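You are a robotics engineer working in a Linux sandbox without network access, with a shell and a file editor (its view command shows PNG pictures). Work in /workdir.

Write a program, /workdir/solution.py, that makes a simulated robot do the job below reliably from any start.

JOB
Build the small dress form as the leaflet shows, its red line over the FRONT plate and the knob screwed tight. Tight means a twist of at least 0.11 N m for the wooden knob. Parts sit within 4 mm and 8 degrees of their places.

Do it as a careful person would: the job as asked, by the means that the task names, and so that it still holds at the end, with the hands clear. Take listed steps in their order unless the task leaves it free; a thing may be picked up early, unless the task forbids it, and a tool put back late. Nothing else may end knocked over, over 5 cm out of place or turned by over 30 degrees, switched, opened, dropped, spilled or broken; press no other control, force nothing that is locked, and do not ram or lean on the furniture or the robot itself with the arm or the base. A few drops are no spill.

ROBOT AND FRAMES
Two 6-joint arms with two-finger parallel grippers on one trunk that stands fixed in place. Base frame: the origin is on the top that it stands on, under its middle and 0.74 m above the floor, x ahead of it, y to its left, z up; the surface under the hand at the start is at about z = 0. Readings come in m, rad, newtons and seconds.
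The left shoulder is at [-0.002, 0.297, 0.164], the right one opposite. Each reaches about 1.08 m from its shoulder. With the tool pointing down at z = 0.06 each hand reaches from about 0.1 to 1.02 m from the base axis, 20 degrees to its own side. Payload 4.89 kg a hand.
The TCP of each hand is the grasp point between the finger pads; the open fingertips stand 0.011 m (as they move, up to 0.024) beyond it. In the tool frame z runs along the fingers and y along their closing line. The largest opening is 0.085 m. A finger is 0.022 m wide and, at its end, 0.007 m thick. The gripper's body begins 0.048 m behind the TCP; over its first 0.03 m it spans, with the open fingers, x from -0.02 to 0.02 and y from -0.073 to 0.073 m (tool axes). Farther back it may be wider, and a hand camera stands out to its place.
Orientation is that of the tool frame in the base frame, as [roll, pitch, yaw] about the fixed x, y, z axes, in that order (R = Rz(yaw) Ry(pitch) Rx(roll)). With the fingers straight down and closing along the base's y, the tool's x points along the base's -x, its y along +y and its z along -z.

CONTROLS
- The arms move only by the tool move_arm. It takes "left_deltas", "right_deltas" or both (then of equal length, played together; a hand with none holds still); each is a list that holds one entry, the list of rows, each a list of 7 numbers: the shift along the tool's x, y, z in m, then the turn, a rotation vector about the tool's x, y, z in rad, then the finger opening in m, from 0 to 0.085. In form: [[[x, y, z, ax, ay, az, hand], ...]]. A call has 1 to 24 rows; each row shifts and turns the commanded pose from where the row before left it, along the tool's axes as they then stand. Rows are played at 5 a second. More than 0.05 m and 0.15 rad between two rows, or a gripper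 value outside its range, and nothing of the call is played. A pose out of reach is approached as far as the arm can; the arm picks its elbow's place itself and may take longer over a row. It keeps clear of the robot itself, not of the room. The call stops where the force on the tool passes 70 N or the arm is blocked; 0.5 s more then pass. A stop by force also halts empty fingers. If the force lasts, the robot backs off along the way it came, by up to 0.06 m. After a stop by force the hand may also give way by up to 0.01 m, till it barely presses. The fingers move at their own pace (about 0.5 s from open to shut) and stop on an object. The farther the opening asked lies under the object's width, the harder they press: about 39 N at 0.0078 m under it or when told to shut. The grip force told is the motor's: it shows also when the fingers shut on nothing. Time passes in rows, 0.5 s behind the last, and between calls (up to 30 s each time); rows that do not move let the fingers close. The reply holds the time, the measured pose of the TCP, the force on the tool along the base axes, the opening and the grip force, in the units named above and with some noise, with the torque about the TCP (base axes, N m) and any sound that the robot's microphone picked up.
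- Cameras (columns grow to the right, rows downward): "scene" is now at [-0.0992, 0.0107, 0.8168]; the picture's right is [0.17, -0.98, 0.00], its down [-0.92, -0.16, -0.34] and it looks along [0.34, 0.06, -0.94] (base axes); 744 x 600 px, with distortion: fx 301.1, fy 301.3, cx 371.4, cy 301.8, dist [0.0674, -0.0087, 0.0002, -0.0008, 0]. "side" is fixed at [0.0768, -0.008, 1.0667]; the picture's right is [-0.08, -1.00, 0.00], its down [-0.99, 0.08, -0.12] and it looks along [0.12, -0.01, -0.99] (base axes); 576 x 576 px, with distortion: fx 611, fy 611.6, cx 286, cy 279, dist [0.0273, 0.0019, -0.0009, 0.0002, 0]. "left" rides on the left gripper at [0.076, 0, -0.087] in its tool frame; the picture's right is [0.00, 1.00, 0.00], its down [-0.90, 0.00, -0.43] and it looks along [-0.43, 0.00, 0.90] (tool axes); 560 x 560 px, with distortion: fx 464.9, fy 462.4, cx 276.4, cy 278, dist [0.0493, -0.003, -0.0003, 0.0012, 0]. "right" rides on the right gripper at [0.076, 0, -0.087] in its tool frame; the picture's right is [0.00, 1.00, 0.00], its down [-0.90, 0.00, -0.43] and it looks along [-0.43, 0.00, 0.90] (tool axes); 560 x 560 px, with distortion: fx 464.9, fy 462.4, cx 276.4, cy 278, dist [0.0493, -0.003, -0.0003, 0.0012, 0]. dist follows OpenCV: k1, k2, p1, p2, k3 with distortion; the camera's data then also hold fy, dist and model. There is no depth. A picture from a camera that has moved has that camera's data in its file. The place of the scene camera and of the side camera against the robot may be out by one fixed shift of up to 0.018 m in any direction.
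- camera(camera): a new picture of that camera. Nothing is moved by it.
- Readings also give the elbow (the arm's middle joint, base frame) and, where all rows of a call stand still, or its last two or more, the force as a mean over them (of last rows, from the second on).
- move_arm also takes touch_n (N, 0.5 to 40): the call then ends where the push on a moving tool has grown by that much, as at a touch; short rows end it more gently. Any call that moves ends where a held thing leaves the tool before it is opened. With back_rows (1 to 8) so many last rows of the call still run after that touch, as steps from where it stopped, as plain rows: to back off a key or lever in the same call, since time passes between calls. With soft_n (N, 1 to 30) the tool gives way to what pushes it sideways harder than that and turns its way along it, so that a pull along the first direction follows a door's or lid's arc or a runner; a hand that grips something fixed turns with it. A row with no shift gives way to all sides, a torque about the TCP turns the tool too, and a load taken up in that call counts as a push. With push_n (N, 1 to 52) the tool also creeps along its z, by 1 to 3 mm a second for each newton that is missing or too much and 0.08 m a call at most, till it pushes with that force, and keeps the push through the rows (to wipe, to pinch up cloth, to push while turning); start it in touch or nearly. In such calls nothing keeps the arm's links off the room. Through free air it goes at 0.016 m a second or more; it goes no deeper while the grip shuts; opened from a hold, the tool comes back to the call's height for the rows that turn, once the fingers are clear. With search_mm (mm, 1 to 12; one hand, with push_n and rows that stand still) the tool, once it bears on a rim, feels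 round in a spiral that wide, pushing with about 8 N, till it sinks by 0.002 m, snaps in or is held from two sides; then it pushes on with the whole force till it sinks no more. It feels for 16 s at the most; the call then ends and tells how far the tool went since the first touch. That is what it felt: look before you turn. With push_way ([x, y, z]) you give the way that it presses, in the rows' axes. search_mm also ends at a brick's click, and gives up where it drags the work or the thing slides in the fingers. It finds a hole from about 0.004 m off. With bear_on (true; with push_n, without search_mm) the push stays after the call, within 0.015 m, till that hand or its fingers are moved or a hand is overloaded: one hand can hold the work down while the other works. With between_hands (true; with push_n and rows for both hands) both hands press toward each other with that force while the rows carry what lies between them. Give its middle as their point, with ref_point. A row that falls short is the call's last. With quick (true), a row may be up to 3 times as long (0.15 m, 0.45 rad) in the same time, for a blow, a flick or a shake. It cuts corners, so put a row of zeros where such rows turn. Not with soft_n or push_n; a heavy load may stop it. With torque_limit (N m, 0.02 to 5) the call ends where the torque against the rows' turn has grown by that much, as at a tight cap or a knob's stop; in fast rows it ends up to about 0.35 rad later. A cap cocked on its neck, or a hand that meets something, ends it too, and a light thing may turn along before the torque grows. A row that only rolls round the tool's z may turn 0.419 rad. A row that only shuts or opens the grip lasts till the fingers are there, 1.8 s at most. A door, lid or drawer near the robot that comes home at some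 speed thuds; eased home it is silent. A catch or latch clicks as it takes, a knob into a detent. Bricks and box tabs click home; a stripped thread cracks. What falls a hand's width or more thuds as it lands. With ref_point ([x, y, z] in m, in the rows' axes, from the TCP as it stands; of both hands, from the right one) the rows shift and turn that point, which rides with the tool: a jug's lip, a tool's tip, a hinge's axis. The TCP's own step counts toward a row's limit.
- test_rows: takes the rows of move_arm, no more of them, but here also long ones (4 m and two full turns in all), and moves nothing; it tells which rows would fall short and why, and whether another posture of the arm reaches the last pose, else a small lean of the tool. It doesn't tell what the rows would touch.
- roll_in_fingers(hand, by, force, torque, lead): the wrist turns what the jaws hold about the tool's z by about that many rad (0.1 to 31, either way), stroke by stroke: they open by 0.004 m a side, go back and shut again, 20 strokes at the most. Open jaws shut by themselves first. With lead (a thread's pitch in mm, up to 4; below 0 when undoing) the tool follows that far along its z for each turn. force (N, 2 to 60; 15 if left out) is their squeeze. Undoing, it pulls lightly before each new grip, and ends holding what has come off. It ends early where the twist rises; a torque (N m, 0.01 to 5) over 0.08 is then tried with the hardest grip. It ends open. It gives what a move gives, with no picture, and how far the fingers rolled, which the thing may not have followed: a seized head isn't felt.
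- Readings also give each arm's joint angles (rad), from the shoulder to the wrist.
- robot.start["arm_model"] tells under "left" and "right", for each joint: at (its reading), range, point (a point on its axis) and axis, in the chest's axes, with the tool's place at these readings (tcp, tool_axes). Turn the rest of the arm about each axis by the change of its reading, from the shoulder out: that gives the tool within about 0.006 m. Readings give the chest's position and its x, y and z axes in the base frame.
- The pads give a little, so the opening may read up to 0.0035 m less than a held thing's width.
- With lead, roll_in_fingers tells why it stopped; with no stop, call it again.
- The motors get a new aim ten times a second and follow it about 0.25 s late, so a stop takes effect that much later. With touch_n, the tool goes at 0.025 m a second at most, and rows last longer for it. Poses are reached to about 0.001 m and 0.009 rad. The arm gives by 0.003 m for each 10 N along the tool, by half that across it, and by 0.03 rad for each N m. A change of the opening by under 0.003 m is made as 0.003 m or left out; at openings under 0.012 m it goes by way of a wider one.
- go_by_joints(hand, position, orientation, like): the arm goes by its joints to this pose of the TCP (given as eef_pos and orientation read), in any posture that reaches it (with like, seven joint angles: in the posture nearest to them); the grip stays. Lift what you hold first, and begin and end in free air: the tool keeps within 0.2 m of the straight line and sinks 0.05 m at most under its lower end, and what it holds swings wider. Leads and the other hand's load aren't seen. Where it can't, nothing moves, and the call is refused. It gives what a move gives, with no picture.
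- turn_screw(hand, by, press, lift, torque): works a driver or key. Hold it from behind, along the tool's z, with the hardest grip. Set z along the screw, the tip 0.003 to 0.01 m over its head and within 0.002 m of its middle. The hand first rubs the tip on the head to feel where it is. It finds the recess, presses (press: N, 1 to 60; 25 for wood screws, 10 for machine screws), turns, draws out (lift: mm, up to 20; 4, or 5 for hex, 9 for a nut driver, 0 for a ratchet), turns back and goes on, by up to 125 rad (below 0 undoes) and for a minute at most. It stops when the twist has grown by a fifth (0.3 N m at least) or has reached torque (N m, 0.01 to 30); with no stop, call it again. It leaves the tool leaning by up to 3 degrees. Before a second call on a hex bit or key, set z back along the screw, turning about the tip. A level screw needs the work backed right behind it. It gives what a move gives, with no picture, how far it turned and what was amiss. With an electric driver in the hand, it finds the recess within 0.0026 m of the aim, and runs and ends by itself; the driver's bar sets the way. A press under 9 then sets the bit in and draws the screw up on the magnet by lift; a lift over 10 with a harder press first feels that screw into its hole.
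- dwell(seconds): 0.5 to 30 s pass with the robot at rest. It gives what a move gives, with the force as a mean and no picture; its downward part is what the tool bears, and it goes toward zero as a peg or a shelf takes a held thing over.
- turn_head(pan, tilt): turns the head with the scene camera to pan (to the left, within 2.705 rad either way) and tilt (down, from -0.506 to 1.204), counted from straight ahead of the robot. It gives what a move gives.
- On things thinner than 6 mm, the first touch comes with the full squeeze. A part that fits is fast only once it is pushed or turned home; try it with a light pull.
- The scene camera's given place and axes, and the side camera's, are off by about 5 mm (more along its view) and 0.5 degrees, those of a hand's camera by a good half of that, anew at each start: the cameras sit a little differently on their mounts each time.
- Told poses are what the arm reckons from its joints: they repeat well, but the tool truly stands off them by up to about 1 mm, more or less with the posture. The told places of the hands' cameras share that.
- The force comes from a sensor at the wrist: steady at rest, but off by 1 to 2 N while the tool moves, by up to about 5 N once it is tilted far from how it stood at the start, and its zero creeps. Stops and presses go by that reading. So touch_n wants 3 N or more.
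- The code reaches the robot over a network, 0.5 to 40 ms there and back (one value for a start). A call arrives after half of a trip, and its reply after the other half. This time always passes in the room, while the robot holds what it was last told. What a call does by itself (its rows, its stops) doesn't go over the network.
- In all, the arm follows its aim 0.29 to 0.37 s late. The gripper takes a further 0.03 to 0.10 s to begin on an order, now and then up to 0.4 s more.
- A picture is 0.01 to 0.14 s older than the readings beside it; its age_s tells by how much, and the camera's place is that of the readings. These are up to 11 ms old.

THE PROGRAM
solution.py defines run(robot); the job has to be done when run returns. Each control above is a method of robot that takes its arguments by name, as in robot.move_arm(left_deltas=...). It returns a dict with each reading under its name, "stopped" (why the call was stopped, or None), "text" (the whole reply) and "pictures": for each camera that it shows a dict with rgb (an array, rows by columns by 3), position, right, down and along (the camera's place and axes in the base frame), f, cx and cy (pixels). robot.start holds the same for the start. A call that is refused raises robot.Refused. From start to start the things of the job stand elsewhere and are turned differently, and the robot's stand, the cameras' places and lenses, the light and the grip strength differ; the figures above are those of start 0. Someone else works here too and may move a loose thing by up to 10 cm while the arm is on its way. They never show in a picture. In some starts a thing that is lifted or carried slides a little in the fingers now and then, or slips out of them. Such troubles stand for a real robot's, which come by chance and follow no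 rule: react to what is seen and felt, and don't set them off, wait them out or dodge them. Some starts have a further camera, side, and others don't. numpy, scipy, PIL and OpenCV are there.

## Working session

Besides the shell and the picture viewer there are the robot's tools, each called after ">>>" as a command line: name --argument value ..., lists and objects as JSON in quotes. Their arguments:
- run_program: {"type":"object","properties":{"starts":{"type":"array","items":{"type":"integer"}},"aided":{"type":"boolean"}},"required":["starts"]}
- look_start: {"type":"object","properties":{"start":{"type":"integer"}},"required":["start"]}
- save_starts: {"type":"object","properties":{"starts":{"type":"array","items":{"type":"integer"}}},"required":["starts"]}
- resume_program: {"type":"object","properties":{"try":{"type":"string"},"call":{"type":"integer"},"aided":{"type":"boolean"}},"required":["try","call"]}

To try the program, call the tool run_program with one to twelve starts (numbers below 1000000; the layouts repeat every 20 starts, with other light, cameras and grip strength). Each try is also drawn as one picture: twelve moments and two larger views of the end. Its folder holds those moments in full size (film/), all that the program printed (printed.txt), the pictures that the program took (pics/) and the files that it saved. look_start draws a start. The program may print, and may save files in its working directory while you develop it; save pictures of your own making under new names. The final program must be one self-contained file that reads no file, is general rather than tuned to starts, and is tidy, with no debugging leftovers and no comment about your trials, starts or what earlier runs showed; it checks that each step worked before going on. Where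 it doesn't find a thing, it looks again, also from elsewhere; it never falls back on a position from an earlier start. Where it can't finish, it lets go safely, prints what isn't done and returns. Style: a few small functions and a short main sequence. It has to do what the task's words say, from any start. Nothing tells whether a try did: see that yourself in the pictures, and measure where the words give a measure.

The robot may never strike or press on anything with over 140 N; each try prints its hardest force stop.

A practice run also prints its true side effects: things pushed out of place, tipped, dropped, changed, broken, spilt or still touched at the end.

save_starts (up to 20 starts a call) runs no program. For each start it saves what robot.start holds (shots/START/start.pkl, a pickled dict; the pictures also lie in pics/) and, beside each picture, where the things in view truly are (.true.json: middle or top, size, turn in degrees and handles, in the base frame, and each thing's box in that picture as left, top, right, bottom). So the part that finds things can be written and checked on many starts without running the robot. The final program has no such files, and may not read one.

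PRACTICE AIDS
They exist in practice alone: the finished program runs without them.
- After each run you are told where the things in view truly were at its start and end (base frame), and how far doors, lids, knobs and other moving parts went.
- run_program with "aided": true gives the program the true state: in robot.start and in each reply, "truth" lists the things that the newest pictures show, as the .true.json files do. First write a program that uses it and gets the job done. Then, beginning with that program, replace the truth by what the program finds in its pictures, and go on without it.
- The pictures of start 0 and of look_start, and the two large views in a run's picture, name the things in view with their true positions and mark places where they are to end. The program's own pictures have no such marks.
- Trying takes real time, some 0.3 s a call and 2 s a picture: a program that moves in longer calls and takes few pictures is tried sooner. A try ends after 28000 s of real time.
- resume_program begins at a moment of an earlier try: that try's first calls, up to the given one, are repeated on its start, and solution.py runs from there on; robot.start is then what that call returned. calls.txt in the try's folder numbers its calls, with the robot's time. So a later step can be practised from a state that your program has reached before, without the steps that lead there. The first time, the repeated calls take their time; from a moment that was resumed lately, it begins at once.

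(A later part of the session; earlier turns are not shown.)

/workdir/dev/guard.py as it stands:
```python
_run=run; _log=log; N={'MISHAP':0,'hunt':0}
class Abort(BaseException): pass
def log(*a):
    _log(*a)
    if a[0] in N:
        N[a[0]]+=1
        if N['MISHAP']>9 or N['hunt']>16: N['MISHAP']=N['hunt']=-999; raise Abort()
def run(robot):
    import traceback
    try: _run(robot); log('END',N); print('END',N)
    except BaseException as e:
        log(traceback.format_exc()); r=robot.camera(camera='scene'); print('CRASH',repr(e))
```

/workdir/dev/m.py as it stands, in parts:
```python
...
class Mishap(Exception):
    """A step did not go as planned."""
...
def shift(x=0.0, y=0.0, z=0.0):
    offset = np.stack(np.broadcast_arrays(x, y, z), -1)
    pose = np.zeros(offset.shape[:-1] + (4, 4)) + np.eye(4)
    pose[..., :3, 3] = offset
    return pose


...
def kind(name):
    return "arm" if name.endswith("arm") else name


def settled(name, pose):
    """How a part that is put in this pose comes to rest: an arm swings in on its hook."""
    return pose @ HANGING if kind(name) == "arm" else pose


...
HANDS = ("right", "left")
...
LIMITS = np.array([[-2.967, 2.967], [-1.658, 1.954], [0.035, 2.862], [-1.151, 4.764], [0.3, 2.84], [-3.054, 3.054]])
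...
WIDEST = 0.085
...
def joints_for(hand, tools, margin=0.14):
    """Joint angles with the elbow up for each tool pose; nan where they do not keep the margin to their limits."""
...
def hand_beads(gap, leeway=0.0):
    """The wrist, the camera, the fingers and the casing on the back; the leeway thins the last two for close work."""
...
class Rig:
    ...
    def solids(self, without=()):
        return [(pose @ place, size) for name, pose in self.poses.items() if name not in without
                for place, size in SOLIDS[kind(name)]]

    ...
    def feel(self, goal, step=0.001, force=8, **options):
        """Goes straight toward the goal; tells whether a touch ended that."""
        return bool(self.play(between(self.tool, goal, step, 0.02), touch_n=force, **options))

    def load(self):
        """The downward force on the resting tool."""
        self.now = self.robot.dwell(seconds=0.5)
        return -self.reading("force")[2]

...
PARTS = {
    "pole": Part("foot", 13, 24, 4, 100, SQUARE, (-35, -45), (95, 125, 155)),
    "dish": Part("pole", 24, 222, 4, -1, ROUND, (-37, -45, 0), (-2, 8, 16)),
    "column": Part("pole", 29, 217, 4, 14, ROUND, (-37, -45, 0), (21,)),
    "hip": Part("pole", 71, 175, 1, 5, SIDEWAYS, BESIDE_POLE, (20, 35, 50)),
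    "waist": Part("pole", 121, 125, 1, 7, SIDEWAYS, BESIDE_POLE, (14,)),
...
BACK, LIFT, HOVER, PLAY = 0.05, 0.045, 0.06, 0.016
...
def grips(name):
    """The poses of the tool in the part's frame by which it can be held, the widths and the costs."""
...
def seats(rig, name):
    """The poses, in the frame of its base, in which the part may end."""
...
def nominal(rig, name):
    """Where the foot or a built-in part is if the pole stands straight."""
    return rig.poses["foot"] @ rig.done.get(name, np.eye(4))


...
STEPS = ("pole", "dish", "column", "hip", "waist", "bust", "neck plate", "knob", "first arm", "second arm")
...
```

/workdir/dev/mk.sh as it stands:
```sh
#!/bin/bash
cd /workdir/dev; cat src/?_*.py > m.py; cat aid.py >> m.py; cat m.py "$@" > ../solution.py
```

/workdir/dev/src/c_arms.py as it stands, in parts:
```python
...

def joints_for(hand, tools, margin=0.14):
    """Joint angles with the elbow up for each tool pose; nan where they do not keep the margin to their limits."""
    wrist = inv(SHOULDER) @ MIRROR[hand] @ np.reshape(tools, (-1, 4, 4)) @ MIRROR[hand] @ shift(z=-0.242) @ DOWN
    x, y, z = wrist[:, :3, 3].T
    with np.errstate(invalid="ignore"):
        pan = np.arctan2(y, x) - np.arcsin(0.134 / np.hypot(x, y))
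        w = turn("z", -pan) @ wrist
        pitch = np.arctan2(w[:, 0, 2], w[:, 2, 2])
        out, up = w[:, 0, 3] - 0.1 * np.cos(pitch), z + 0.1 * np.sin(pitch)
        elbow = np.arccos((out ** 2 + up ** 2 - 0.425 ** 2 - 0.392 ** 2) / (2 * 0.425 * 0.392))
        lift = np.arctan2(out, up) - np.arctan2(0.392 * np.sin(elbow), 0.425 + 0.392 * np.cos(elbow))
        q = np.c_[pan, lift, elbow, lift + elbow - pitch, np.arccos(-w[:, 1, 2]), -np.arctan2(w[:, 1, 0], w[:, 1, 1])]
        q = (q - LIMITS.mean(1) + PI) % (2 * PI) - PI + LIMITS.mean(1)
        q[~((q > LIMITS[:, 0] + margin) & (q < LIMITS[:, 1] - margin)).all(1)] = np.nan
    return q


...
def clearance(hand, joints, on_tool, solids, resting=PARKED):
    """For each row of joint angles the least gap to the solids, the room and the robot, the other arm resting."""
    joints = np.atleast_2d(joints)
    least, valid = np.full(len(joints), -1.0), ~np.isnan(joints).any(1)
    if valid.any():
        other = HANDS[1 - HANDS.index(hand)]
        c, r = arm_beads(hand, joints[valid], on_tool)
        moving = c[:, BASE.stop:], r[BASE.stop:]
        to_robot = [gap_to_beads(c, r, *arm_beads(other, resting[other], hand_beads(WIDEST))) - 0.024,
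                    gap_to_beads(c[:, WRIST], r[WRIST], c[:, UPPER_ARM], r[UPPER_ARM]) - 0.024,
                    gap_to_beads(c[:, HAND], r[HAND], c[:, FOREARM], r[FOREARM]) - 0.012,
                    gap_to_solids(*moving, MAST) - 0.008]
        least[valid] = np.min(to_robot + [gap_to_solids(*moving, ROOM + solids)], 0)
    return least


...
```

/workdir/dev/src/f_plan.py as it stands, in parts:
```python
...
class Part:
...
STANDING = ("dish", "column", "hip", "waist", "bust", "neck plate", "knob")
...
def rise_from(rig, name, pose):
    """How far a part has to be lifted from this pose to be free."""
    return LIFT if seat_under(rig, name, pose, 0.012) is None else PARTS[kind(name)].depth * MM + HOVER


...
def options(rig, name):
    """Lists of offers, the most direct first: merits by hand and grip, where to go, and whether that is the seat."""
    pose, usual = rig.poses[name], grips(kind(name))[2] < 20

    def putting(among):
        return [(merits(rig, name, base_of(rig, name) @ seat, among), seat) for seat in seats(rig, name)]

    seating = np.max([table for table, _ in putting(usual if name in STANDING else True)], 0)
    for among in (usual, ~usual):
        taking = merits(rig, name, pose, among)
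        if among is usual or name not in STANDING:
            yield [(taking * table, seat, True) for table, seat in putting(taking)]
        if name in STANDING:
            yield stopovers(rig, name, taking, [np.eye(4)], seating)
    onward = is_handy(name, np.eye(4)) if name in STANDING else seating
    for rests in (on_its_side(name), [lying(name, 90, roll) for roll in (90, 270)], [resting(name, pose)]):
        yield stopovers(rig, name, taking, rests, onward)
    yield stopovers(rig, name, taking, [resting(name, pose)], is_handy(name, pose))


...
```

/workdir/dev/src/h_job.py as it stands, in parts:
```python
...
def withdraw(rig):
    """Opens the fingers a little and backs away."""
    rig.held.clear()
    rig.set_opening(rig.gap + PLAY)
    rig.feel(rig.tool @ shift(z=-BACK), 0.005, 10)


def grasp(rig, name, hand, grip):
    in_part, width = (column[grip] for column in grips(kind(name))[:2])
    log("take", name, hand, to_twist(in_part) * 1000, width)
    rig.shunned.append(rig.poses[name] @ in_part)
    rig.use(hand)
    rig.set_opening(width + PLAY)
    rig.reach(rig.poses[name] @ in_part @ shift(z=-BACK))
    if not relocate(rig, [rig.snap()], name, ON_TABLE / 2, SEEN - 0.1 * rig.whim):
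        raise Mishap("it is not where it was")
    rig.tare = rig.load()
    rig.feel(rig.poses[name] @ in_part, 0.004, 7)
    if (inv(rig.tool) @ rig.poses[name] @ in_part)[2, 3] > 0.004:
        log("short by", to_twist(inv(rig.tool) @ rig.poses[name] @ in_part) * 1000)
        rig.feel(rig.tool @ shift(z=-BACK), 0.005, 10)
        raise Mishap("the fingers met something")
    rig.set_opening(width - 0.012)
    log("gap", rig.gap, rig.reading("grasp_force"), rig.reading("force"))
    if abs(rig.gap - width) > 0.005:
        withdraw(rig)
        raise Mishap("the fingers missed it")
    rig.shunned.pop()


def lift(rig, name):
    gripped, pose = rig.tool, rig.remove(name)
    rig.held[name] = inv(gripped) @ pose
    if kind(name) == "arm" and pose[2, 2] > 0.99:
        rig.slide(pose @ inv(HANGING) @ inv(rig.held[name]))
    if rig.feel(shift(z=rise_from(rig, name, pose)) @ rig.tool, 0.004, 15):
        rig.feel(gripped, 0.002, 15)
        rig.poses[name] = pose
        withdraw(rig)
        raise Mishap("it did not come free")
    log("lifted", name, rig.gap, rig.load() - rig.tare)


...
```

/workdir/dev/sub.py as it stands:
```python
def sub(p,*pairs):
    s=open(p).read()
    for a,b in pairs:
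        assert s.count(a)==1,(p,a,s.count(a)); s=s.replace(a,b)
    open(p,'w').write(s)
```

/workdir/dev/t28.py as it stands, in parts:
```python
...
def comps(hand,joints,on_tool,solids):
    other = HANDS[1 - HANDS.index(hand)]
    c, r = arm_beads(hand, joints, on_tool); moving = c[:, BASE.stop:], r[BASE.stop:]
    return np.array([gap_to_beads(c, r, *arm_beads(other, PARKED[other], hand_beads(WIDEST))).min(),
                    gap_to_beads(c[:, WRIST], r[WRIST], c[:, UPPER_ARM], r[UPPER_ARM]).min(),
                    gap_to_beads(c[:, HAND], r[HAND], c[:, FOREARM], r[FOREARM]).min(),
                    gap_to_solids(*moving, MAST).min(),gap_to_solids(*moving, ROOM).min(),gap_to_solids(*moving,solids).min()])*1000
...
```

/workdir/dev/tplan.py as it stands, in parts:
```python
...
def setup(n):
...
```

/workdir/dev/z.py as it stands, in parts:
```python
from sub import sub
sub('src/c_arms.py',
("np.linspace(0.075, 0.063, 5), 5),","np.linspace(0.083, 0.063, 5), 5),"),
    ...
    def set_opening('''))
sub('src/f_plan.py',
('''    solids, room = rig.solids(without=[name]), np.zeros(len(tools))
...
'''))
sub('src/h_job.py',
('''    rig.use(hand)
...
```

```bash
cd /workdir/dev; export OMP_NUM_THREADS=1; cat > t29.py <<'E'
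import sys
a=sys.argv; sys.argv=a[:1]
from t28 import *
n,name=int(a[1]),a[2]
rig=setup(n)
for k in STEPS[:STEPS.index(name)]:
    seat=seats(rig,k)[0]; rig.done[k]=shift(*seat[:3,3]) if k=='pole' else rig.done[PARTS[kind(k)].base]@settled(k,seat); rig.poses[k]=nominal(rig,k)
tools,widths,costs=grips(name)
for hand in HANDS:
  for i in np.nonzero(costs<20)[0]:
    T=rig.poses[name]@tools[i]; st=np.array([T@shift(z=-BACK),T,shift(z=LIFT)@T]); q=joints_for(hand,st,0.0)
    if np.isnan(q).any(): continue
    on=np.r_[hand_beads(min(widths[i] + PLAY, WIDEST), 0.008), hand_beads(widths[i], 0.008)]
    c=comps(hand,q,on,rig.solids(without=[name])); 
    if c.min()>0: print(hand,i,costs[i],q[1].round(2),'other,self,fore,mast,room,solids',c.round(0),'limit',np.minimum(q-LIMITS[:,0],LIMITS[:,1]-q).min(0).round(2).min())
E
python t29.py 3 knob; python t29.py 8 column; grep -h "^take knob\|^take col" ../runs/01[0-8]*/log.txt | cut -c1-100
```

```text
right 0 0.0 [1.34 0.44 1.88 2.32 1.57 2.75] other,self,fore,mast,room,solids [60. 60. 50. 19. 22.  5.] limit 0.31
right 1 0.0 [1.34 0.44 1.88 2.32 1.57 2.35] other,self,fore,mast,room,solids [60. 60. 50. 19. 22.  5.] limit 0.7
right 2 0.0 [1.34 0.44 1.88 2.32 1.57 1.96] other,self,fore,mast,room,solids [60. 60. 50. 19. 22.  5.] limit 0.98
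right 3 0.0 [1.34 0.44 1.88 2.32 1.57 1.57] other,self,fore,mast,room,solids [60. 60. 50. 19. 22.  5.] limit 0.98
right 4 0.0 [1.34 0.44 1.88 2.32 1.57 1.18] other,self,fore,mast,room,solids [60. 60. 50. 19. 22.  5.] limit 0.98
right 5 0.0 [1.34 0.44 1.88 2.32 1.57 0.78] other,self,fore,mast,room,solids [60. 60. 50. 19. 22.  5.] limit 0.98
right 6 0.0 [1.34 0.44 1.88 2.32 1.57 0.39] other,self,fore,mast,room,solids [60. 60. 50. 19. 22.  5.] limit 0.98
right 7 0.0 [ 1.34  0.44  1.88  2.32  1.57 -0.  ] other,self,fore,mast,room,solids [60. 60. 50. 19. 22.  5.] limit 0.98
right 8 0.0 [ 1.34  0.44  1.88  2.32  1.57 -0.39] other,self,fore,mast,room,solids [60. 60. 50. 19. 22.  5.] limit 0.98
right 9 0.0 [ 1.34  0.44  1.88  2.32  1.57 -0.79] other,self,fore,mast,room,solids [60. 60. 50. 19. 22.  5.] limit 0.98
right 10 0.0 [ 1.34  0.44  1.88  2.32  1.57 -1.18] other,self,fore,mast,room,solids [60. 60. 50. 19. 22.  5.] limit 0.98
right 11 0.0 [ 1.34  0.44  1.88  2.32  1.57 -1.57] other,self,fore,mast,room,solids [60. 60. 50. 19. 22.  5.] limit 0.98
right 12 0.0 [ 1.34  0.44  1.88  2.32  1.57 -1.97] other,self,fore,mast,room,solids [60. 60. 50. 19. 22.  5.] limit 0.98
right 13 0.0 [ 1.34  0.44  1.88  2.32  1.57 -2.36] other,self,fore,mast,room,solids [60. 60. 50. 19. 22.  5.] limit 0.7
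right 14 0.0 [ 1.34  0.44  1.88  2.32  1.57 -2.75] other,self,fore,mast,room,solids [60. 60. 50. 19. 22.  5.] limit 0.3
left 0 0.0 [ 1.02 -0.38  2.74  2.36  1.57 -0.39] other,self,fore,mast,room,solids [60. 32. 50. 60. 22. 14.] limit 0.12
left 1 0.0 [ 1.02 -0.38  2.74  2.36  1.57  0.  ] other,self,fore,mast,room,solids [60. 32. 50. 60. 22. 14.] limit 0.12
left 2 0.0 [ 1.02 -0.38  2.74  2.36  1.57  0.39] other,self,fore,mast,room,solids [60. 32. 50. 60. 22. 14.] limit 0.12
left 3 0.0 [ 1.02 -0.38  2.74  2.36  1.57  0.79] other,self,fore,mast,room,solids [60. 32. 50. 60. 22. 14.] limit 0.12
left 4 0.0 [ 1.02 -0.38  2.74  2.36  1.57  1.18] other,self,fore,mast,room,solids [60. 32. 50. 60. 22. 14.] limit 0.12
left 5 0.0 [ 1.02 -0.38  2.74  2.36  1.57  1.57] other,self,fore,mast,room,solids [60. 32. 50. 59. 22. 14.] limit 0.12
left 6 0.0 [ 1.02 -0.38  2.74  2.36  1.57  1.97] other,self,fore,mast,room,solids [60. 32. 50. 42. 22. 14.] limit 0.12
left 7 0.0 [ 1.02 -0.38  2.74  2.36  1.57  2.36] other,self,fore,mast,room,solids [60. 32. 50. 39. 22. 14.] limit 0.12
left 8 0.0 [ 1.02 -0.38  2.74  2.36  1.57  2.75] other,self,fore,mast,room,solids [60. 32. 50. 39. 22. 14.] limit 0.12
left 10 0.0 [ 1.02 -0.38  2.74  2.36  1.57 -2.75] other,self,fore,mast,room,solids [60. 32. 50. 60. 22. 14.] limit 0.12
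left 11 0.0 [ 1.02 -0.38  2.74  2.36  1.57 -2.35] other,self,fore,mast,room,solids [60. 32. 50. 60. 22. 14.] limit 0.12
left 12 0.0 [ 1.02 -0.38  2.74  2.36  1.57 -1.96] other,self,fore,mast,room,solids [60. 32. 50. 60. 22. 14.] limit 0.12
left 13 0.0 [ 1.02 -0.38  2.74  2.36  1.57 -1.57] other,self,fore,mast,room,solids [60. 32. 50. 60. 22. 14.] limit 0.12
left 14 0.0 [ 1.02 -0.38  2.74  2.36  1.57 -1.18] other,self,fore,mast,room,solids [60. 32. 50. 60. 22. 14.] limit 0.12
left 15 0.0 [ 1.02 -0.38  2.74  2.36  1.57 -0.78] other,self,fore,mast,room,solids [60. 32. 50. 60. 22. 14.] limit 0.12
right 5 0.0 [1.56 0.71 1.65 2.73 2.12 0.94] other,self,fore,mast,room,solids [13. 60. 42. 33. 31. 16.] limit 0.71
right 9 0.0 [ 1.2   0.63  1.85  2.93  1.09 -0.77] other,self,fore,mast,room,solids [22. 60. 44. 40. 31. 16.] limit 0.77
right 10 0.0 [ 1.16  0.65  1.72  2.55  0.95 -1.26] other,self,fore,mast,room,solids [16. 60. 42. 60. 31. 16.] limit 0.64
right 11 0.0 [ 1.16  0.71  1.51  2.1   0.93 -1.76] other,self,fore,mast,room,solids [12. 60. 42. 60. 31. 17.] limit 0.63
right 21 1.0 [1.6  0.76 1.67 2.87 2.24 0.92] other,self,fore,mast,room,solids [14. 60. 38.  8. 31. 16.] limit 0.58
right 25 1.0 [ 1.17  0.67  1.91  3.12  0.97 -0.75] other,self,fore,mast,room,solids [23. 60. 42. 15. 31.  3.] limit 0.65
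right 26 1.0 [ 1.12  0.67  1.76  2.64  0.81 -1.28] other,self,fore,mast,room,solids [17. 60. 40. 60. 31. 16.] limit 0.5
right 27 1.0 [ 1.12  0.73  1.51  2.06  0.8  -1.83] other,self,fore,mast,room,solids [14. 60. 40. 60. 31. 12.] limit 0.5
right 38 2.0 [1.38 0.7  1.4  2.11 1.57 0.46] other,self,fore,mast,room,solids [ 7. 60. 50. 46. 30. 16.] limit 1.25
right 39 2.0 [1.38 0.7  1.4  2.11 1.57 0.07] other,self,fore,mast,room,solids [ 1. 60. 50. 46. 30. 17.] limit 1.25
right 40 2.0 [ 1.38  0.7   1.4   2.11  1.57 -0.32] other,self,fore,mast,room,solids [ 1. 60. 50. 46. 30. 17.] limit 1.25
right 41 2.0 [ 1.38  0.7   1.4   2.11  1.57 -0.71] other,self,fore,mast,room,solids [ 3. 60. 50. 46. 30. 16.] limit 1.25
right 42 2.0 [ 1.38  0.7   1.4   2.11  1.57 -1.11] other,self,fore,mast,room,solids [ 8. 60. 50. 46. 30. 16.] limit 1.25
left 5 0.0 [ 1.54 -0.47  2.79  1.99  2.13  2.16] other,self,fore,mast,room,solids [60. 14. 42. 60. 31. 16.] limit 0.07
left 6 0.0 [ 1.37 -0.37  2.72  1.89  2.04  2.39] other,self,fore,mast,room,solids [60. 18. 45. 60. 31. 16.] limit 0.14
left 7 0.0 [ 1.17 -0.32  2.67  1.81  1.95  2.58] other,self,fore,mast,room,solids [60. 25. 46. 60. 31. 17.] limit 0.19
left 8 0.0 [ 0.95 -0.32  2.65  1.75  1.86  2.74] other,self,fore,mast,room,solids [60. 29. 48. 60. 31. 17.] limit 0.21
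left 9 0.0 [ 0.71 -0.35  2.66  1.69  1.77  2.87] other,self,fore,mast,room,solids [60. 22. 50. 60. 31. 16.] limit 0.15
left 10 0.0 [ 0.44 -0.43  2.69  1.63  1.7   2.97] other,self,fore,mast,room,solids [60. 16. 50. 60. 31. 16.] limit 0.06
left 21 1.0 [ 1.65 -0.27  2.74  1.95  2.19  2.34] other,self,fore,mast,room,solids [60. 14. 40. 60. 31. 16.] limit 0.12
left 22 1.0 [ 1.46 -0.2   2.66  1.84  2.09  2.54] other,self,fore,mast,room,solids [60. 19. 44. 60. 31. 16.] limit 0.2
left 23 1.0 [ 1.24 -0.16  2.61  1.76  1.98  2.69] other,self,fore,mast,room,solids [60. 26. 46. 24. 31.  4.] limit 0.26
left 24 1.0 [ 1.   -0.15  2.59  1.7   1.88  2.82] other,self,fore,mast,room,solids [60. 29. 48. 60. 31.  8.] limit 0.2
left 25 1.0 [ 0.75 -0.17  2.6   1.66  1.78  2.92] other,self,fore,mast,room,solids [60. 23. 49. 60. 31. 11.] limit 0.1
left 26 1.0 [ 0.47 -0.24  2.64  1.62  1.7   3.01] other,self,fore,mast,room,solids [60. 17. 50. 60. 31. 16.] limit 0.03
take column left [    9.     -1.8    39.9 -2907.6   286.4   972.9] 0.028
take column left [    9.     -1.8    39.9 -2907.6   286.4   972.9] 0.028
take column left [   9.     1.8   39.9 2907.6  286.4 -972.9] 0.028
take column left [   9.     1.8   39.9 2907.6  286.4 -972.9] 0.028
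take knob left [    0.     -0.     30.3 -3126.5   307.9     0. ] 0.027
take column left [   9.     1.8   39.9 2907.6  286.4 -972.9] 0.028
take knob left [    0.     -0.     30.3 -2428.5  1993.      0. ] 0.027
take column right [   7.6    5.1   39.9 2695.   817.5 -901.7] 0.028
take column right [   7.6    5.1   39.9 2695.   817.5 -901.7] 0.028
take column right [   7.6    5.1   39.9 2695.   817.5 -901.7] 0.028
take column right [   7.6    5.1   39.9 2695.   817.5 -901.7] 0.028
take column right [   5.1    7.6   39.9 2403.4 1284.6 -804.2] 0.028
take column left [   9.     1.8   39.9 2907.6  286.4 -972.9] 0.028
take knob right [   -0.     -0.     30.3 -1480.9  2770.6     0. ] 0.027
```

```bash
cd /workdir/runs; grep -n -B3 -A2 "MISHAP" 018_start8/log.txt | cut -c1-220 | head -80; python - <<'E'
import pickle,numpy as np
s=pickle.load(open('../shots/0/start.pkl','rb'))
for j in s['arm_model']['left']['joints'] if 'joints' in s['arm_model']['left'] else []: print(j)
E
grep -h "^travel" 01[0-8]*/log.txt | sed 's/.*\[\(.*\)\] \[.*/\1/' | python -c "
import sys,numpy as np
a=np.array([list(map(float,l.split())) for l in sys.stdin if len(l.split())==6]);print(a.min(0),a.max(0)); print(np.sort(a[:,2])[-20:]); print(np.sort(abs(a[:,5]))[-20:])"
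```

```text
124-snap 33 282.900
125-relocate column [ 0.055  0.199 -0.003  0.119  0.159  0.386] 0.809 True
126-short by [ 1.4 -0.1 10.6 -0.7  1.1  3.4]
127:MISHAP the fingers met something
128-travel right [1.191 0.537 1.652 2.337 1.151 1.921] [0.02  0.024] 2
129-snap 34 296.600
--
134-snap 35 306.300
135-relocate column [ 0.059  0.212 -0.055  0.072  0.252 -0.074] 0.813 True
136-short by [-0.1  0.1 10.3  2.9 -4.1 -1.8]
137:MISHAP the fingers met something
138-travel right [1.082 0.55  1.787 2.512 0.884 1.843] [0.02  0.034] 2
139-snap 36 320.200
--
144-snap 37 330.400
145-relocate column [-0.042  0.058  0.018  0.094  0.149 -0.652] 0.834 True
146-short by [ 0.6 -0.4 10.3  3.5  2.7  0.1]
147:MISHAP the fingers met something
148-travel right [1.191 0.537 1.651 2.337 1.151 1.921] [0.02  0.024] 2
149-snap 38 344.200
--
154-snap 39 353.800
155-relocate column [ 0.294  0.299 -0.054  0.044  0.25  -0.077] 0.817 True
156-short by [-0.3 -0.4  9.6 -1.7  1.5 -0.2]
157:MISHAP the fingers met something
158-travel right [1.082 0.55  1.788 2.512 0.884 1.842] [0.019 0.034] 2
159-snap 40 367.900
--
164-snap 41 377.900
165-relocate column [ 0.05   0.216 -0.128 -0.147  0.119  0.868] 0.839 True
166-short by [ 0.6 -0.1 28.2  0.9  2.3 -0.6]
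167:MISHAP the fingers met something
168-travel right [1.191 0.537 1.652 2.337 1.151 1.921] [0.036 0.024] 2
169-snap 42 391.700
--
229-in hand hip [-1.1  0.1  0.4 -8.1  2.1  3.6] 0.858
230-base pole [ 0.2 -1.1 -0.1 19.6  7.3 10.3] 0.793
231-travel left [nan nan nan nan nan nan] [ 0.036 -1.   ] None
232:MISHAP there is no free way for the arm
233-travel left [-0.035 -0.063  2.38   1.758  1.874  2.717] [0.036 0.036] 3
234-snap 56 539.600
--
502-relocate first arm [ -0.9  -1.8  -0.1   2.1  -2.2 -57.6] 0.758 True
503-seated first arm [ -0.9  -1.8  -0.1   2.1  -2.2 -57.6] 0 0
504-travel left [ 1.4  -0.4   0.9   0.5   1.57  0.  ] [0.028 0.036] 3
505:END {'MISHAP': 6, 'hunt': 0}
[nan nan nan nan nan nan] [nan nan nan nan nan nan]
[2.643 2.643 2.649 2.65  2.65  2.65  2.652 2.666 2.668 2.669 2.674 2.675
 2.681 2.681 2.682 2.686 2.703 2.722 2.753   nan]
[2.95  2.954 2.954 2.954 2.954 2.954 2.959 2.961 2.966 2.966 2.967 2.969
 2.97  2.979 2.984 2.984 2.985 2.989 2.991   nan]
```

```bash
cd /workdir/dev; export OMP_NUM_THREADS=1; python - <<'E'
from sub import sub
sub('src/f_plan.py',
('''    seating = np.max([table for table, _ in putting(usual if name in STANDING else True)], 0)
''','''    def seating(among):
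        return np.max([table for table, _ in putting(among)], 0)

'''),
("[np.eye(4)], seating)","[np.eye(4)], seating(usual))"),
("if name in STANDING else seating\n","if name in STANDING else seating(True)\n"))
sub('src/c_arms.py',
("def joints_for(hand, tools, margin=0.14):","def joints_for(hand, tools, margin=(0.14, 0.14, 0.09, 0.14, 0.14, 0.14)):"))
sub('src/h_job.py',
('''def grasp(rig, name, hand, grip):
''','''def grasp(rig, name, hand, grip):
    """Shuts the fingers on the part; gives the load that the empty hand reads in this attitude."""
'''),
("    rig.tare = rig.load()\n","    tare = rig.load()\n"),
("    rig.shunned.pop()\n","    rig.shunned.pop()\n    return tare\n"),
('''def lift(rig, name):
''','''def lift(rig, name, tare):
    """Lifts the part by stages, and puts it back if anything comes with it."""
'''),
('''    if rig.feel(shift(z=rise_from(rig, name, pose)) @ rig.tool, 0.004, 15):
        rig.feel(gripped, 0.002, 15)
        rig.poses[name] = pose
        withdraw(rig)
        raise Mishap("it did not come free")
    log("lifted", name, rig.gap, rig.load() - rig.tare)
''','''    for stage in shift(z=[0.01, 0.02, rise_from(rig, name, pose)]) @ rig.tool:
        touched = rig.feel(stage, 0.004, 15)
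        weight = rig.load() - tare
        log("lifted", name, rig.gap, weight)
        if touched or weight > 20:
            rig.feel(gripped, 0.002, 15)
            rig.poses[name] = pose
            withdraw(rig)
            raise Mishap("it did not come free")
'''),
("    grasp(rig, name, hand, grip)\n","    tare = grasp(rig, name, hand, grip)\n"),
("    lift(rig, name)\n","    lift(rig, name, tare)\n"))
E
./mk.sh guard.py; python tplan.py 3 8
```

```text
3 pole r178/-35|dish r211/-37|colu l99/-37|hip l269/15 >0.41,0.32|hip r1/-31|wais r269/-45|bust l269/0|neck r189/0|knob r76/15* >0.36,0.34|knob l170/0|firs l74/0|seco l254/0 47s
8 pole r176/-35|dish r209/-37|colu l277/60* >0.41,0.26|colu l235/-37|hip l263/15 >0.32,0.35|hip r48/-31|wais l263/-12 >0.38,0.35|wais l285/-36|bust l263/0|neck r74/0|knob r7/15* >0.36,0.36|knob l339/0|firs l68/0|seco l248/0 39s
```

```bash
cd /workdir/dev; export OMP_NUM_THREADS=1; cat > t30.py <<'E'
import sys,glob,pickle
a=sys.argv; sys.argv=a[:1]
from t28 import *
rows=[]
for f in glob.glob('../runs/01[0-9]_*/v*.pkl'):
    d=pickle.load(open(f,'rb'))
    for dz in (0,):
        q=joints_for(d['hand'],d['tool']@shift(z=dz),-0.1)
        if np.isnan(q).any(): continue
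        rows.append((comps(d['hand'],q,hand_beads(round(float(d['gap']),3)),[]),f,q[0]))
for k,n in enumerate(('other','self','fore','mast')):
    print(n,[(round(r[0][k]),r[1][8:]) for r in sorted(rows,key=lambda r:r[0][k])[:6]])
E
python t30.py; grep -n "0.024\|0.012" src_v2/c_arms.py | tail -5; grep -h -B3 "short by" ../runs/01[0-7]*/log.txt | cut -c1-150 | head -30
```

```text
other [(26, '014_start8/v045.pkl'), (28, '014_start19/v037.pkl'), (29, '014_start19/v065.pkl'), (29, '018_start8/v042.pkl'), (29, '018_start8/v038.pkl'), (30, '012_start4/v032.pkl')]
self [(28, '018_start8/v044.pkl'), (30, '014_start13/v103.pkl'), (31, '014_start13/v092.pkl'), (32, '014_start13/v064.pkl'), (34, '012_start6/v045.pkl'), (34, '014_start13/v091.pkl')]
fore [(33, '018_start1/v109.pkl'), (33, '018_start1/v112.pkl'), (37, '011_start10/v018.pkl'), (38, '014_start13/v251.pkl'), (38, '011_start9/v018.pkl'), (38, '014_start13/v264.pkl')]
mast [(18, '012_start6/v057.pkl'), (25, '018_start0/v047.pkl'), (25, '012_start5/v006.pkl'), (26, '012_start5/v004.pkl'), (26, '012_start5/v002.pkl'), (26, '011_start10/v002.pkl')]
83:                 beads((0, -0.012, -0.09), (0, 0.012, -0.09), 0.03, 2),
91:        radius = min(a, b or a, c, 0.012)
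134:        to_robot = [gap_to_beads(c, r, *arm_beads(other, resting[other], hand_beads(WIDEST))) - 0.012,
135:                    gap_to_beads(c[:, WRIST], r[WRIST], c[:, UPPER_ARM], r[UPPER_ARM]) - 0.012,
136:                    gap_to_beads(c[:, HAND], r[HAND], c[:, FOREARM], r[FOREARM]) - 0.012,
```

```bash
cd /workdir/dev; export OMP_NUM_THREADS=1; sed -i 's/r\[UPPER_ARM\]) - 0.024/r[UPPER_ARM]) - 0.02/' src/c_arms.py; ./mk.sh guard.py; python tplan.py 3
```

```text
3 pole r178/-35|dish r211/-37|colu l99/-37|hip l269/15 >0.41,0.32|hip r1/-31|wais r269/-45|bust l269/0|neck r189/0|knob l99/0|firs l74/0|seco l254/0 11s
```

>>> run_program --starts '[1,2,3,13,16,17,18,19]'

```text
start 1: the program ran to its end; ended at 1013 s after 401 calls; force stops 0; side effects: none; picture: runs/019_start1/film.png
truly, at the start (base frame, m): iron foot middle [0.146, 0.018, 0.019], turned -83.0 degrees; square pole middle [0.177, 0.29, 0.131], turned -92.0 degrees; pin dish middle [0.157, 0.188, 0.021], turned -92.0 degrees; wooden column middle [0.065, 0.294, 0.029], turned -92.0 degrees; hip piece middle [0.098, -0.129, 0.033], turned -97.0 degrees; waist piece middle [0.084, -0.232, 0.022], turned -97.0 degrees; bust piece middle [0.192, -0.144, 0.046], turned -97.0 degrees; neck plate middle [0.058, 0.226, 0.013], turned -92.0 degrees; arm middle [0.162, -0.266, 0.083], turned -97.0 degrees; arm middle [0.211, -0.272, 0.083], turned -97.0 degrees; wooden knob middle [0.056, 0.16, 0.022], turned -92.0 degrees; dress form leaflet middle [0.374, -0.011, 0.133], turned -83.0 degrees; body parts board middle [0.141, -0.187, 0.067], turned -97.0 degrees
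truly, at the end (base frame, m): iron foot middle [0.146, 0.018, 0.019], turned -83.0 degrees; square pole middle [0.145, 0.018, 0.135], turned -84.0 degrees; pin dish middle [0.145, 0.018, 0.044], turned -84.0 degrees; wooden column middle [0.146, 0.018, 0.063], turned 6.0 degrees; hip piece middle [0.147, 0.018, 0.109], turned -84.0 degrees; waist piece middle [0.145, 0.018, 0.148], turned -84.0 degrees; bust piece middle [0.142, 0.018, 0.2], turned -84.0 degrees; neck plate middle [0.145, 0.018, 0.243], turned -174.0 degrees; arm middle [0.15, -0.035, 0.159], turned -84.0 degrees; arm middle [0.14, 0.07, 0.159], turned 96.0 degrees; wooden knob middle [0.145, 0.018, 0.262], turned -144.0 degrees
END {'MISHAP': 0, 'hunt': 0}

start 2: the program ran to its end; ended at 1131 s after 441 calls; force stops 0; side effects: none; picture: runs/019_start2/film.png
truly, at the start (base frame, m): iron foot middle [0.141, -0.008, 0.019], turned -81.0 degrees; square pole middle [0.181, 0.293, 0.131], turned -90.0 degrees; pin dish middle [0.164, 0.19, 0.021], turned -90.0 degrees; wooden column middle [0.069, 0.293, 0.029], turned -90.0 degrees; hip piece middle [0.093, -0.167, 0.033], turned -95.0 degrees; waist piece middle [0.082, -0.271, 0.022], turned -95.0 degrees; bust piece middle [0.187, -0.18, 0.046], turned -96.0 degrees; neck plate middle [0.064, 0.225, 0.013], turned -90.0 degrees; arm middle [0.159, -0.302, 0.083], turned -95.0 degrees; arm middle [0.21, -0.307, 0.083], turned -95.0 degrees; wooden knob middle [0.064, 0.159, 0.022], turned -90.0 degrees; dress form leaflet middle [0.388, 0.001, 0.133], turned -84.0 degrees; body parts board middle [0.138, -0.224, 0.067], turned -95.0 degrees
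truly, at the end (base frame, m): iron foot middle [0.141, -0.008, 0.019], turned -81.0 degrees; square pole middle [0.141, -0.008, 0.135], turned -82.0 degrees; pin dish middle [0.141, -0.008, 0.044], turned -81.0 degrees; wooden column middle [0.141, -0.008, 0.063], turned 8.0 degrees; hip piece middle [0.142, -0.008, 0.109], turned -83.0 degrees; waist piece middle [0.141, -0.008, 0.148], turned -83.0 degrees; bust piece middle [0.137, -0.008, 0.2], turned -83.0 degrees; neck plate middle [0.14, -0.008, 0.243], turned 97.0 degrees; arm middle [0.147, -0.06, 0.159], turned -83.0 degrees; arm middle [0.134, 0.045, 0.159], turned 97.0 degrees; wooden knob middle [0.14, -0.007, 0.262], turned 37.0 degrees
END {'MISHAP': 1, 'hunt': 1}

start 3: the program ran to its end; ended at 1150 s after 486 calls; force stops 0; side effects: none; picture: runs/019_start3/film.png
truly, at the start (base frame, m): iron foot middle [0.146, -0.012, 0.019], turned -80.0 degrees; square pole middle [0.182, 0.293, 0.131], turned -92.0 degrees; pin dish middle [0.162, 0.191, 0.021], turned -92.0 degrees; wooden column middle [0.07, 0.297, 0.029], turned -92.0 degrees; hip piece middle [0.08, -0.184, 0.033], turned -91.0 degrees; waist piece middle [0.076, -0.288, 0.022], turned -91.0 degrees; bust piece middle [0.175, -0.19, 0.046], turned -91.0 degrees; neck plate middle [0.063, 0.229, 0.013], turned -92.0 degrees; arm middle [0.157, -0.314, 0.083], turned -91.0 degrees; arm middle [0.207, -0.315, 0.083], turned -91.0 degrees; wooden knob middle [0.061, 0.163, 0.022], turned -92.0 degrees; dress form leaflet middle [0.409, 0.013, 0.133], turned -101.0 degrees
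truly, at the end (base frame, m): iron foot middle [0.146, -0.012, 0.019], turned -80.0 degrees; square pole middle [0.146, -0.011, 0.135], turned 10.0 degrees; pin dish middle [0.146, -0.012, 0.044], turned -80.0 degrees; wooden column middle [0.146, -0.012, 0.063], turned 10.0 degrees; hip piece middle [0.147, -0.011, 0.109], turned -80.0 degrees; waist piece middle [0.146, -0.011, 0.148], turned -80.0 degrees; bust piece middle [0.143, -0.011, 0.2], turned -80.0 degrees; neck plate middle [0.146, -0.01, 0.243], turned 10.0 degrees; arm middle [0.156, -0.314, 0.083], turned -91.0 degrees; arm middle [0.206, -0.315, 0.083], turned -91.0 degrees; wooden knob middle [0.293, 0.667, 0.014], turned -92.0 degrees; dress form leaflet middle [0.409, 0.013, 0.133], turned -101.0 degrees
CRASH Abort()

start 13: the program ran to its end; ended at 1469 s after 563 calls; force stops 0; side effects: none; picture: runs/019_start13/film.png
truly, at the start (base frame, m): iron foot middle [0.151, -0.006, 0.019], turned -118.0 degrees; square pole middle [0.182, 0.303, 0.131], turned -90.0 degrees; pin dish middle [0.166, 0.2, 0.021], turned -90.0 degrees; hip piece middle [0.25, -0.274, 0.033], turned -63.0 degrees; waist piece middle [0.296, -0.367, 0.022], turned -63.0 degrees; bust piece middle [0.337, -0.234, 0.046], turned -62.0 degrees; neck plate middle [0.066, 0.234, 0.013], turned -90.0 degrees; arm middle [0.378, -0.352, 0.083], turned -63.0 degrees; arm middle [0.422, -0.33, 0.083], turned -63.0 degrees; wooden knob middle [0.066, 0.168, 0.022], turned -90.0 degrees; body parts board middle [0.318, -0.297, 0.067], turned -63.0 degrees; dress form leaflet middle [0.417, 0.046, 0.133], turned -77.0 degrees
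truly, at the end (base frame, m): iron foot middle [0.151, -0.006, 0.019], turned -118.0 degrees; square pole middle [0.15, -0.005, 0.135], turned -118.0 degrees; pin dish middle [0.151, -0.006, 0.044], turned 62.0 degrees; hip piece middle [0.151, -0.006, 0.109], turned -118.0 degrees; waist piece middle [0.15, -0.005, 0.148], turned -119.0 degrees; bust piece middle [0.147, -0.003, 0.2], turned -118.0 degrees; neck plate middle [0.15, -0.004, 0.243], turned 62.0 degrees; arm middle [0.175, 0.042, 0.159], turned 62.0 degrees; arm middle [0.125, -0.052, 0.159], turned -117.0 degrees; wooden knob middle [0.149, -0.004, 0.262], turned -171.0 degrees
END {'MISHAP': 1, 'hunt': 3}

start 16: the program ran to its end; ended at 1155 s after 463 calls; force stops 0; side effects: form arm is still touched; picture: runs/019_start16/film.png
truly, at the start (base frame, m): iron foot middle [0.139, 0.008, 0.019], turned -93.0 degrees; square pole middle [0.175, 0.295, 0.131], turned -92.0 degrees; pin dish middle [0.155, 0.193, 0.021], turned -92.0 degrees; wooden column middle [0.063, 0.299, 0.029], turned -92.0 degrees; hip piece middle [0.091, -0.182, 0.033], turned -69.0 degrees; waist piece middle [0.126, -0.28, 0.022], turned -69.0 degrees; bust piece middle [0.181, -0.151, 0.046], turned -71.0 degrees; neck plate middle [0.056, 0.231, 0.013], turned -92.0 degrees; arm middle [0.21, -0.273, 0.083], turned -69.0 degrees; arm middle [0.256, -0.256, 0.083], turned -69.0 degrees; wooden knob middle [0.054, 0.165, 0.022], turned -92.0 degrees; dress form leaflet middle [0.386, -0.008, 0.133], turned -99.0 degrees; body parts board middle [0.156, -0.212, 0.067], turned -69.0 degrees
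truly, at the end (base frame, m): iron foot middle [0.139, 0.008, 0.019], turned -93.0 degrees; square pole middle [0.139, 0.008, 0.135], turned -92.0 degrees; pin dish middle [0.139, 0.008, 0.044], turned -90.0 degrees; wooden column middle [0.139, 0.008, 0.063], turned -2.0 degrees; hip piece middle [0.14, 0.008, 0.109], turned -92.0 degrees; waist piece middle [0.139, 0.009, 0.148], turned -92.0 degrees; bust piece middle [0.135, 0.009, 0.2], turned -92.0 degrees; neck plate middle [0.138, 0.009, 0.243], turned -92.0 degrees; arm middle [0.137, -0.041, 0.245], turned -101.0 degrees; arm middle [0.14, 0.061, 0.159], turned 88.0 degrees; wooden knob middle [0.138, 0.009, 0.262], turned -152.0 degrees; body parts board middle [0.199, -0.13, 0.074], turned -91.0 degrees; dress form leaflet middle [0.411, -0.011, 0.133], turned -93.0 degrees; stand parts board middle [0.111, 0.23, 0.017], turned -92.0 degrees
CRASH Abort()

start 17: the program ran to its end; ended at 1047 s after 415 calls; force stops 0; side effects: none; picture: runs/019_start17/film.png
truly, at the start (base frame, m): iron foot middle [0.169, -0.01, 0.019], turned -76.0 degrees; square pole middle [0.181, 0.293, 0.131], turned -90.0 degrees; pin dish middle [0.164, 0.19, 0.021], turned -90.0 degrees; wooden column middle [0.069, 0.293, 0.029], turned -90.0 degrees; hip piece middle [0.076, -0.156, 0.033], turned -89.0 degrees; waist piece middle [0.077, -0.26, 0.022], turned -89.0 degrees; bust piece middle [0.171, -0.158, 0.046], turned -89.0 degrees; neck plate middle [0.064, 0.225, 0.013], turned -90.0 degrees; arm middle [0.157, -0.283, 0.083], turned -89.0 degrees; arm middle [0.207, -0.281, 0.083], turned -89.0 degrees; wooden knob middle [0.064, 0.159, 0.022], turned -90.0 degrees; dress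 form leaflet middle [0.359, -0.003, 0.133], turned -91.0 degrees; body parts board middle [0.127, -0.207, 0.067], turned -89.0 degrees
truly, at the end (base frame, m): iron foot middle [0.169, -0.01, 0.019], turned -76.0 degrees; square pole middle [0.168, -0.01, 0.135], turned 14.0 degrees; pin dish middle [0.169, -0.01, 0.044], turned -166.0 degrees; wooden column middle [0.169, -0.01, 0.063], turned -76.0 degrees; hip piece middle [0.17, -0.01, 0.109], turned -76.0 degrees; waist piece middle [0.168, -0.01, 0.148], turned -77.0 degrees; bust piece middle [0.165, -0.01, 0.2], turned -77.0 degrees; neck plate middle [0.168, -0.009, 0.243], turned -77.0 degrees; arm middle [0.156, 0.043, 0.159], turned 103.0 degrees; arm middle [0.181, -0.06, 0.159], turned -77.0 degrees; wooden knob middle [0.168, -0.009, 0.262], turned 104.0 degrees
END {'MISHAP': 0, 'hunt': 0}

start 18: the program ran to its end; ended at 1066 s after 426 calls; force stops 0; side effects: none; picture: runs/019_start18/film.png
truly, at the start (base frame, m): iron foot middle [0.147, -0.003, 0.019], turned -72.0 degrees; square pole middle [0.182, 0.293, 0.131], turned -92.0 degrees; pin dish middle [0.161, 0.19, 0.021], turned -92.0 degrees; wooden column middle [0.07, 0.297, 0.029], turned -92.0 degrees; hip piece middle [0.094, -0.16, 0.033], turned -92.0 degrees; waist piece middle [0.088, -0.264, 0.022], turned -93.0 degrees; bust piece middle [0.189, -0.169, 0.046], turned -93.0 degrees; neck plate middle [0.062, 0.229, 0.013], turned -92.0 degrees; arm middle [0.166, -0.292, 0.083], turned -93.0 degrees; arm middle [0.216, -0.294, 0.083], turned -93.0 degrees; wooden knob middle [0.06, 0.163, 0.022], turned -92.0 degrees; dress form leaflet middle [0.388, -0.02, 0.133], turned -104.0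 degrees; body parts board middle [0.142, -0.215, 0.067], turned -93.0 degrees
truly, at the end (base frame, m): iron foot middle [0.147, -0.003, 0.019], turned -72.0 degrees; square pole middle [0.148, -0.003, 0.135], turned -73.0 degrees; pin dish middle [0.147, -0.003, 0.044], turned -162.0 degrees; wooden column middle [0.147, -0.003, 0.063], turned 17.0 degrees; hip piece middle [0.149, -0.002, 0.109], turned -73.0 degrees; waist piece middle [0.148, -0.003, 0.148], turned -73.0 degrees; bust piece middle [0.145, -0.004, 0.2], turned -73.0 degrees; neck plate middle [0.148, -0.003, 0.243], turned 17.0 degrees; arm middle [0.164, -0.054, 0.159], turned -73.0 degrees; arm middle [0.133, 0.048, 0.159], turned 107.0 degrees; wooden knob middle [0.149, -0.003, 0.262], turned 167.0 degrees
END {'MISHAP': 0, 'hunt': 0}

start 19: the program ran to its end; ended at 1109 s after 434 calls; force stops 0; side effects: none; picture: runs/019_start19/film.png
truly, at the start (base frame, m): iron foot middle [0.182, 0.011, 0.019], turned -113.0 degrees; square pole middle [0.231, 0.293, 0.131], turned -90.0 degrees; pin dish middle [0.214, 0.19, 0.021], turned -90.0 degrees; wooden column middle [0.119, 0.293, 0.029], turned -90.0 degrees; hip piece middle [0.109, -0.16, 0.033], turned -101.0 degrees; waist piece middle [0.087, -0.262, 0.022], turned -101.0 degrees; bust piece middle [0.202, -0.183, 0.046], turned -101.0 degrees; neck plate middle [0.114, 0.225, 0.013], turned -90.0 degrees; arm middle [0.161, -0.302, 0.083], turned -101.0 degrees; arm middle [0.21, -0.311, 0.083], turned -101.0 degrees; wooden knob middle [0.114, 0.159, 0.022], turned -90.0 degrees; dress form leaflet middle [0.454, 0.028, 0.133], turned -98.0 degrees
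truly, at the end (base frame, m): iron foot middle [0.182, 0.012, 0.019], turned -113.0 degrees; square pole middle [0.181, 0.012, 0.135], turned -113.0 degrees; pin dish middle [0.182, 0.012, 0.044], turned -112.0 degrees; wooden column middle [0.182, 0.012, 0.063], turned -113.0 degrees; hip piece middle [0.183, 0.011, 0.109], turned -114.0 degrees; waist piece middle [0.181, 0.012, 0.148], turned -114.0 degrees; bust piece middle [0.178, 0.013, 0.2], turned -114.0 degrees; neck plate middle [0.181, 0.012, 0.243], turned 155.0 degrees; arm middle [0.158, -0.038, 0.159], turned -114.0 degrees; arm middle [0.202, 0.06, 0.159], turned 66.0 degrees; wooden knob middle [0.181, 0.012, 0.262], turned 74.0 degrees
END {'MISHAP': 0, 'hunt': 0}
```

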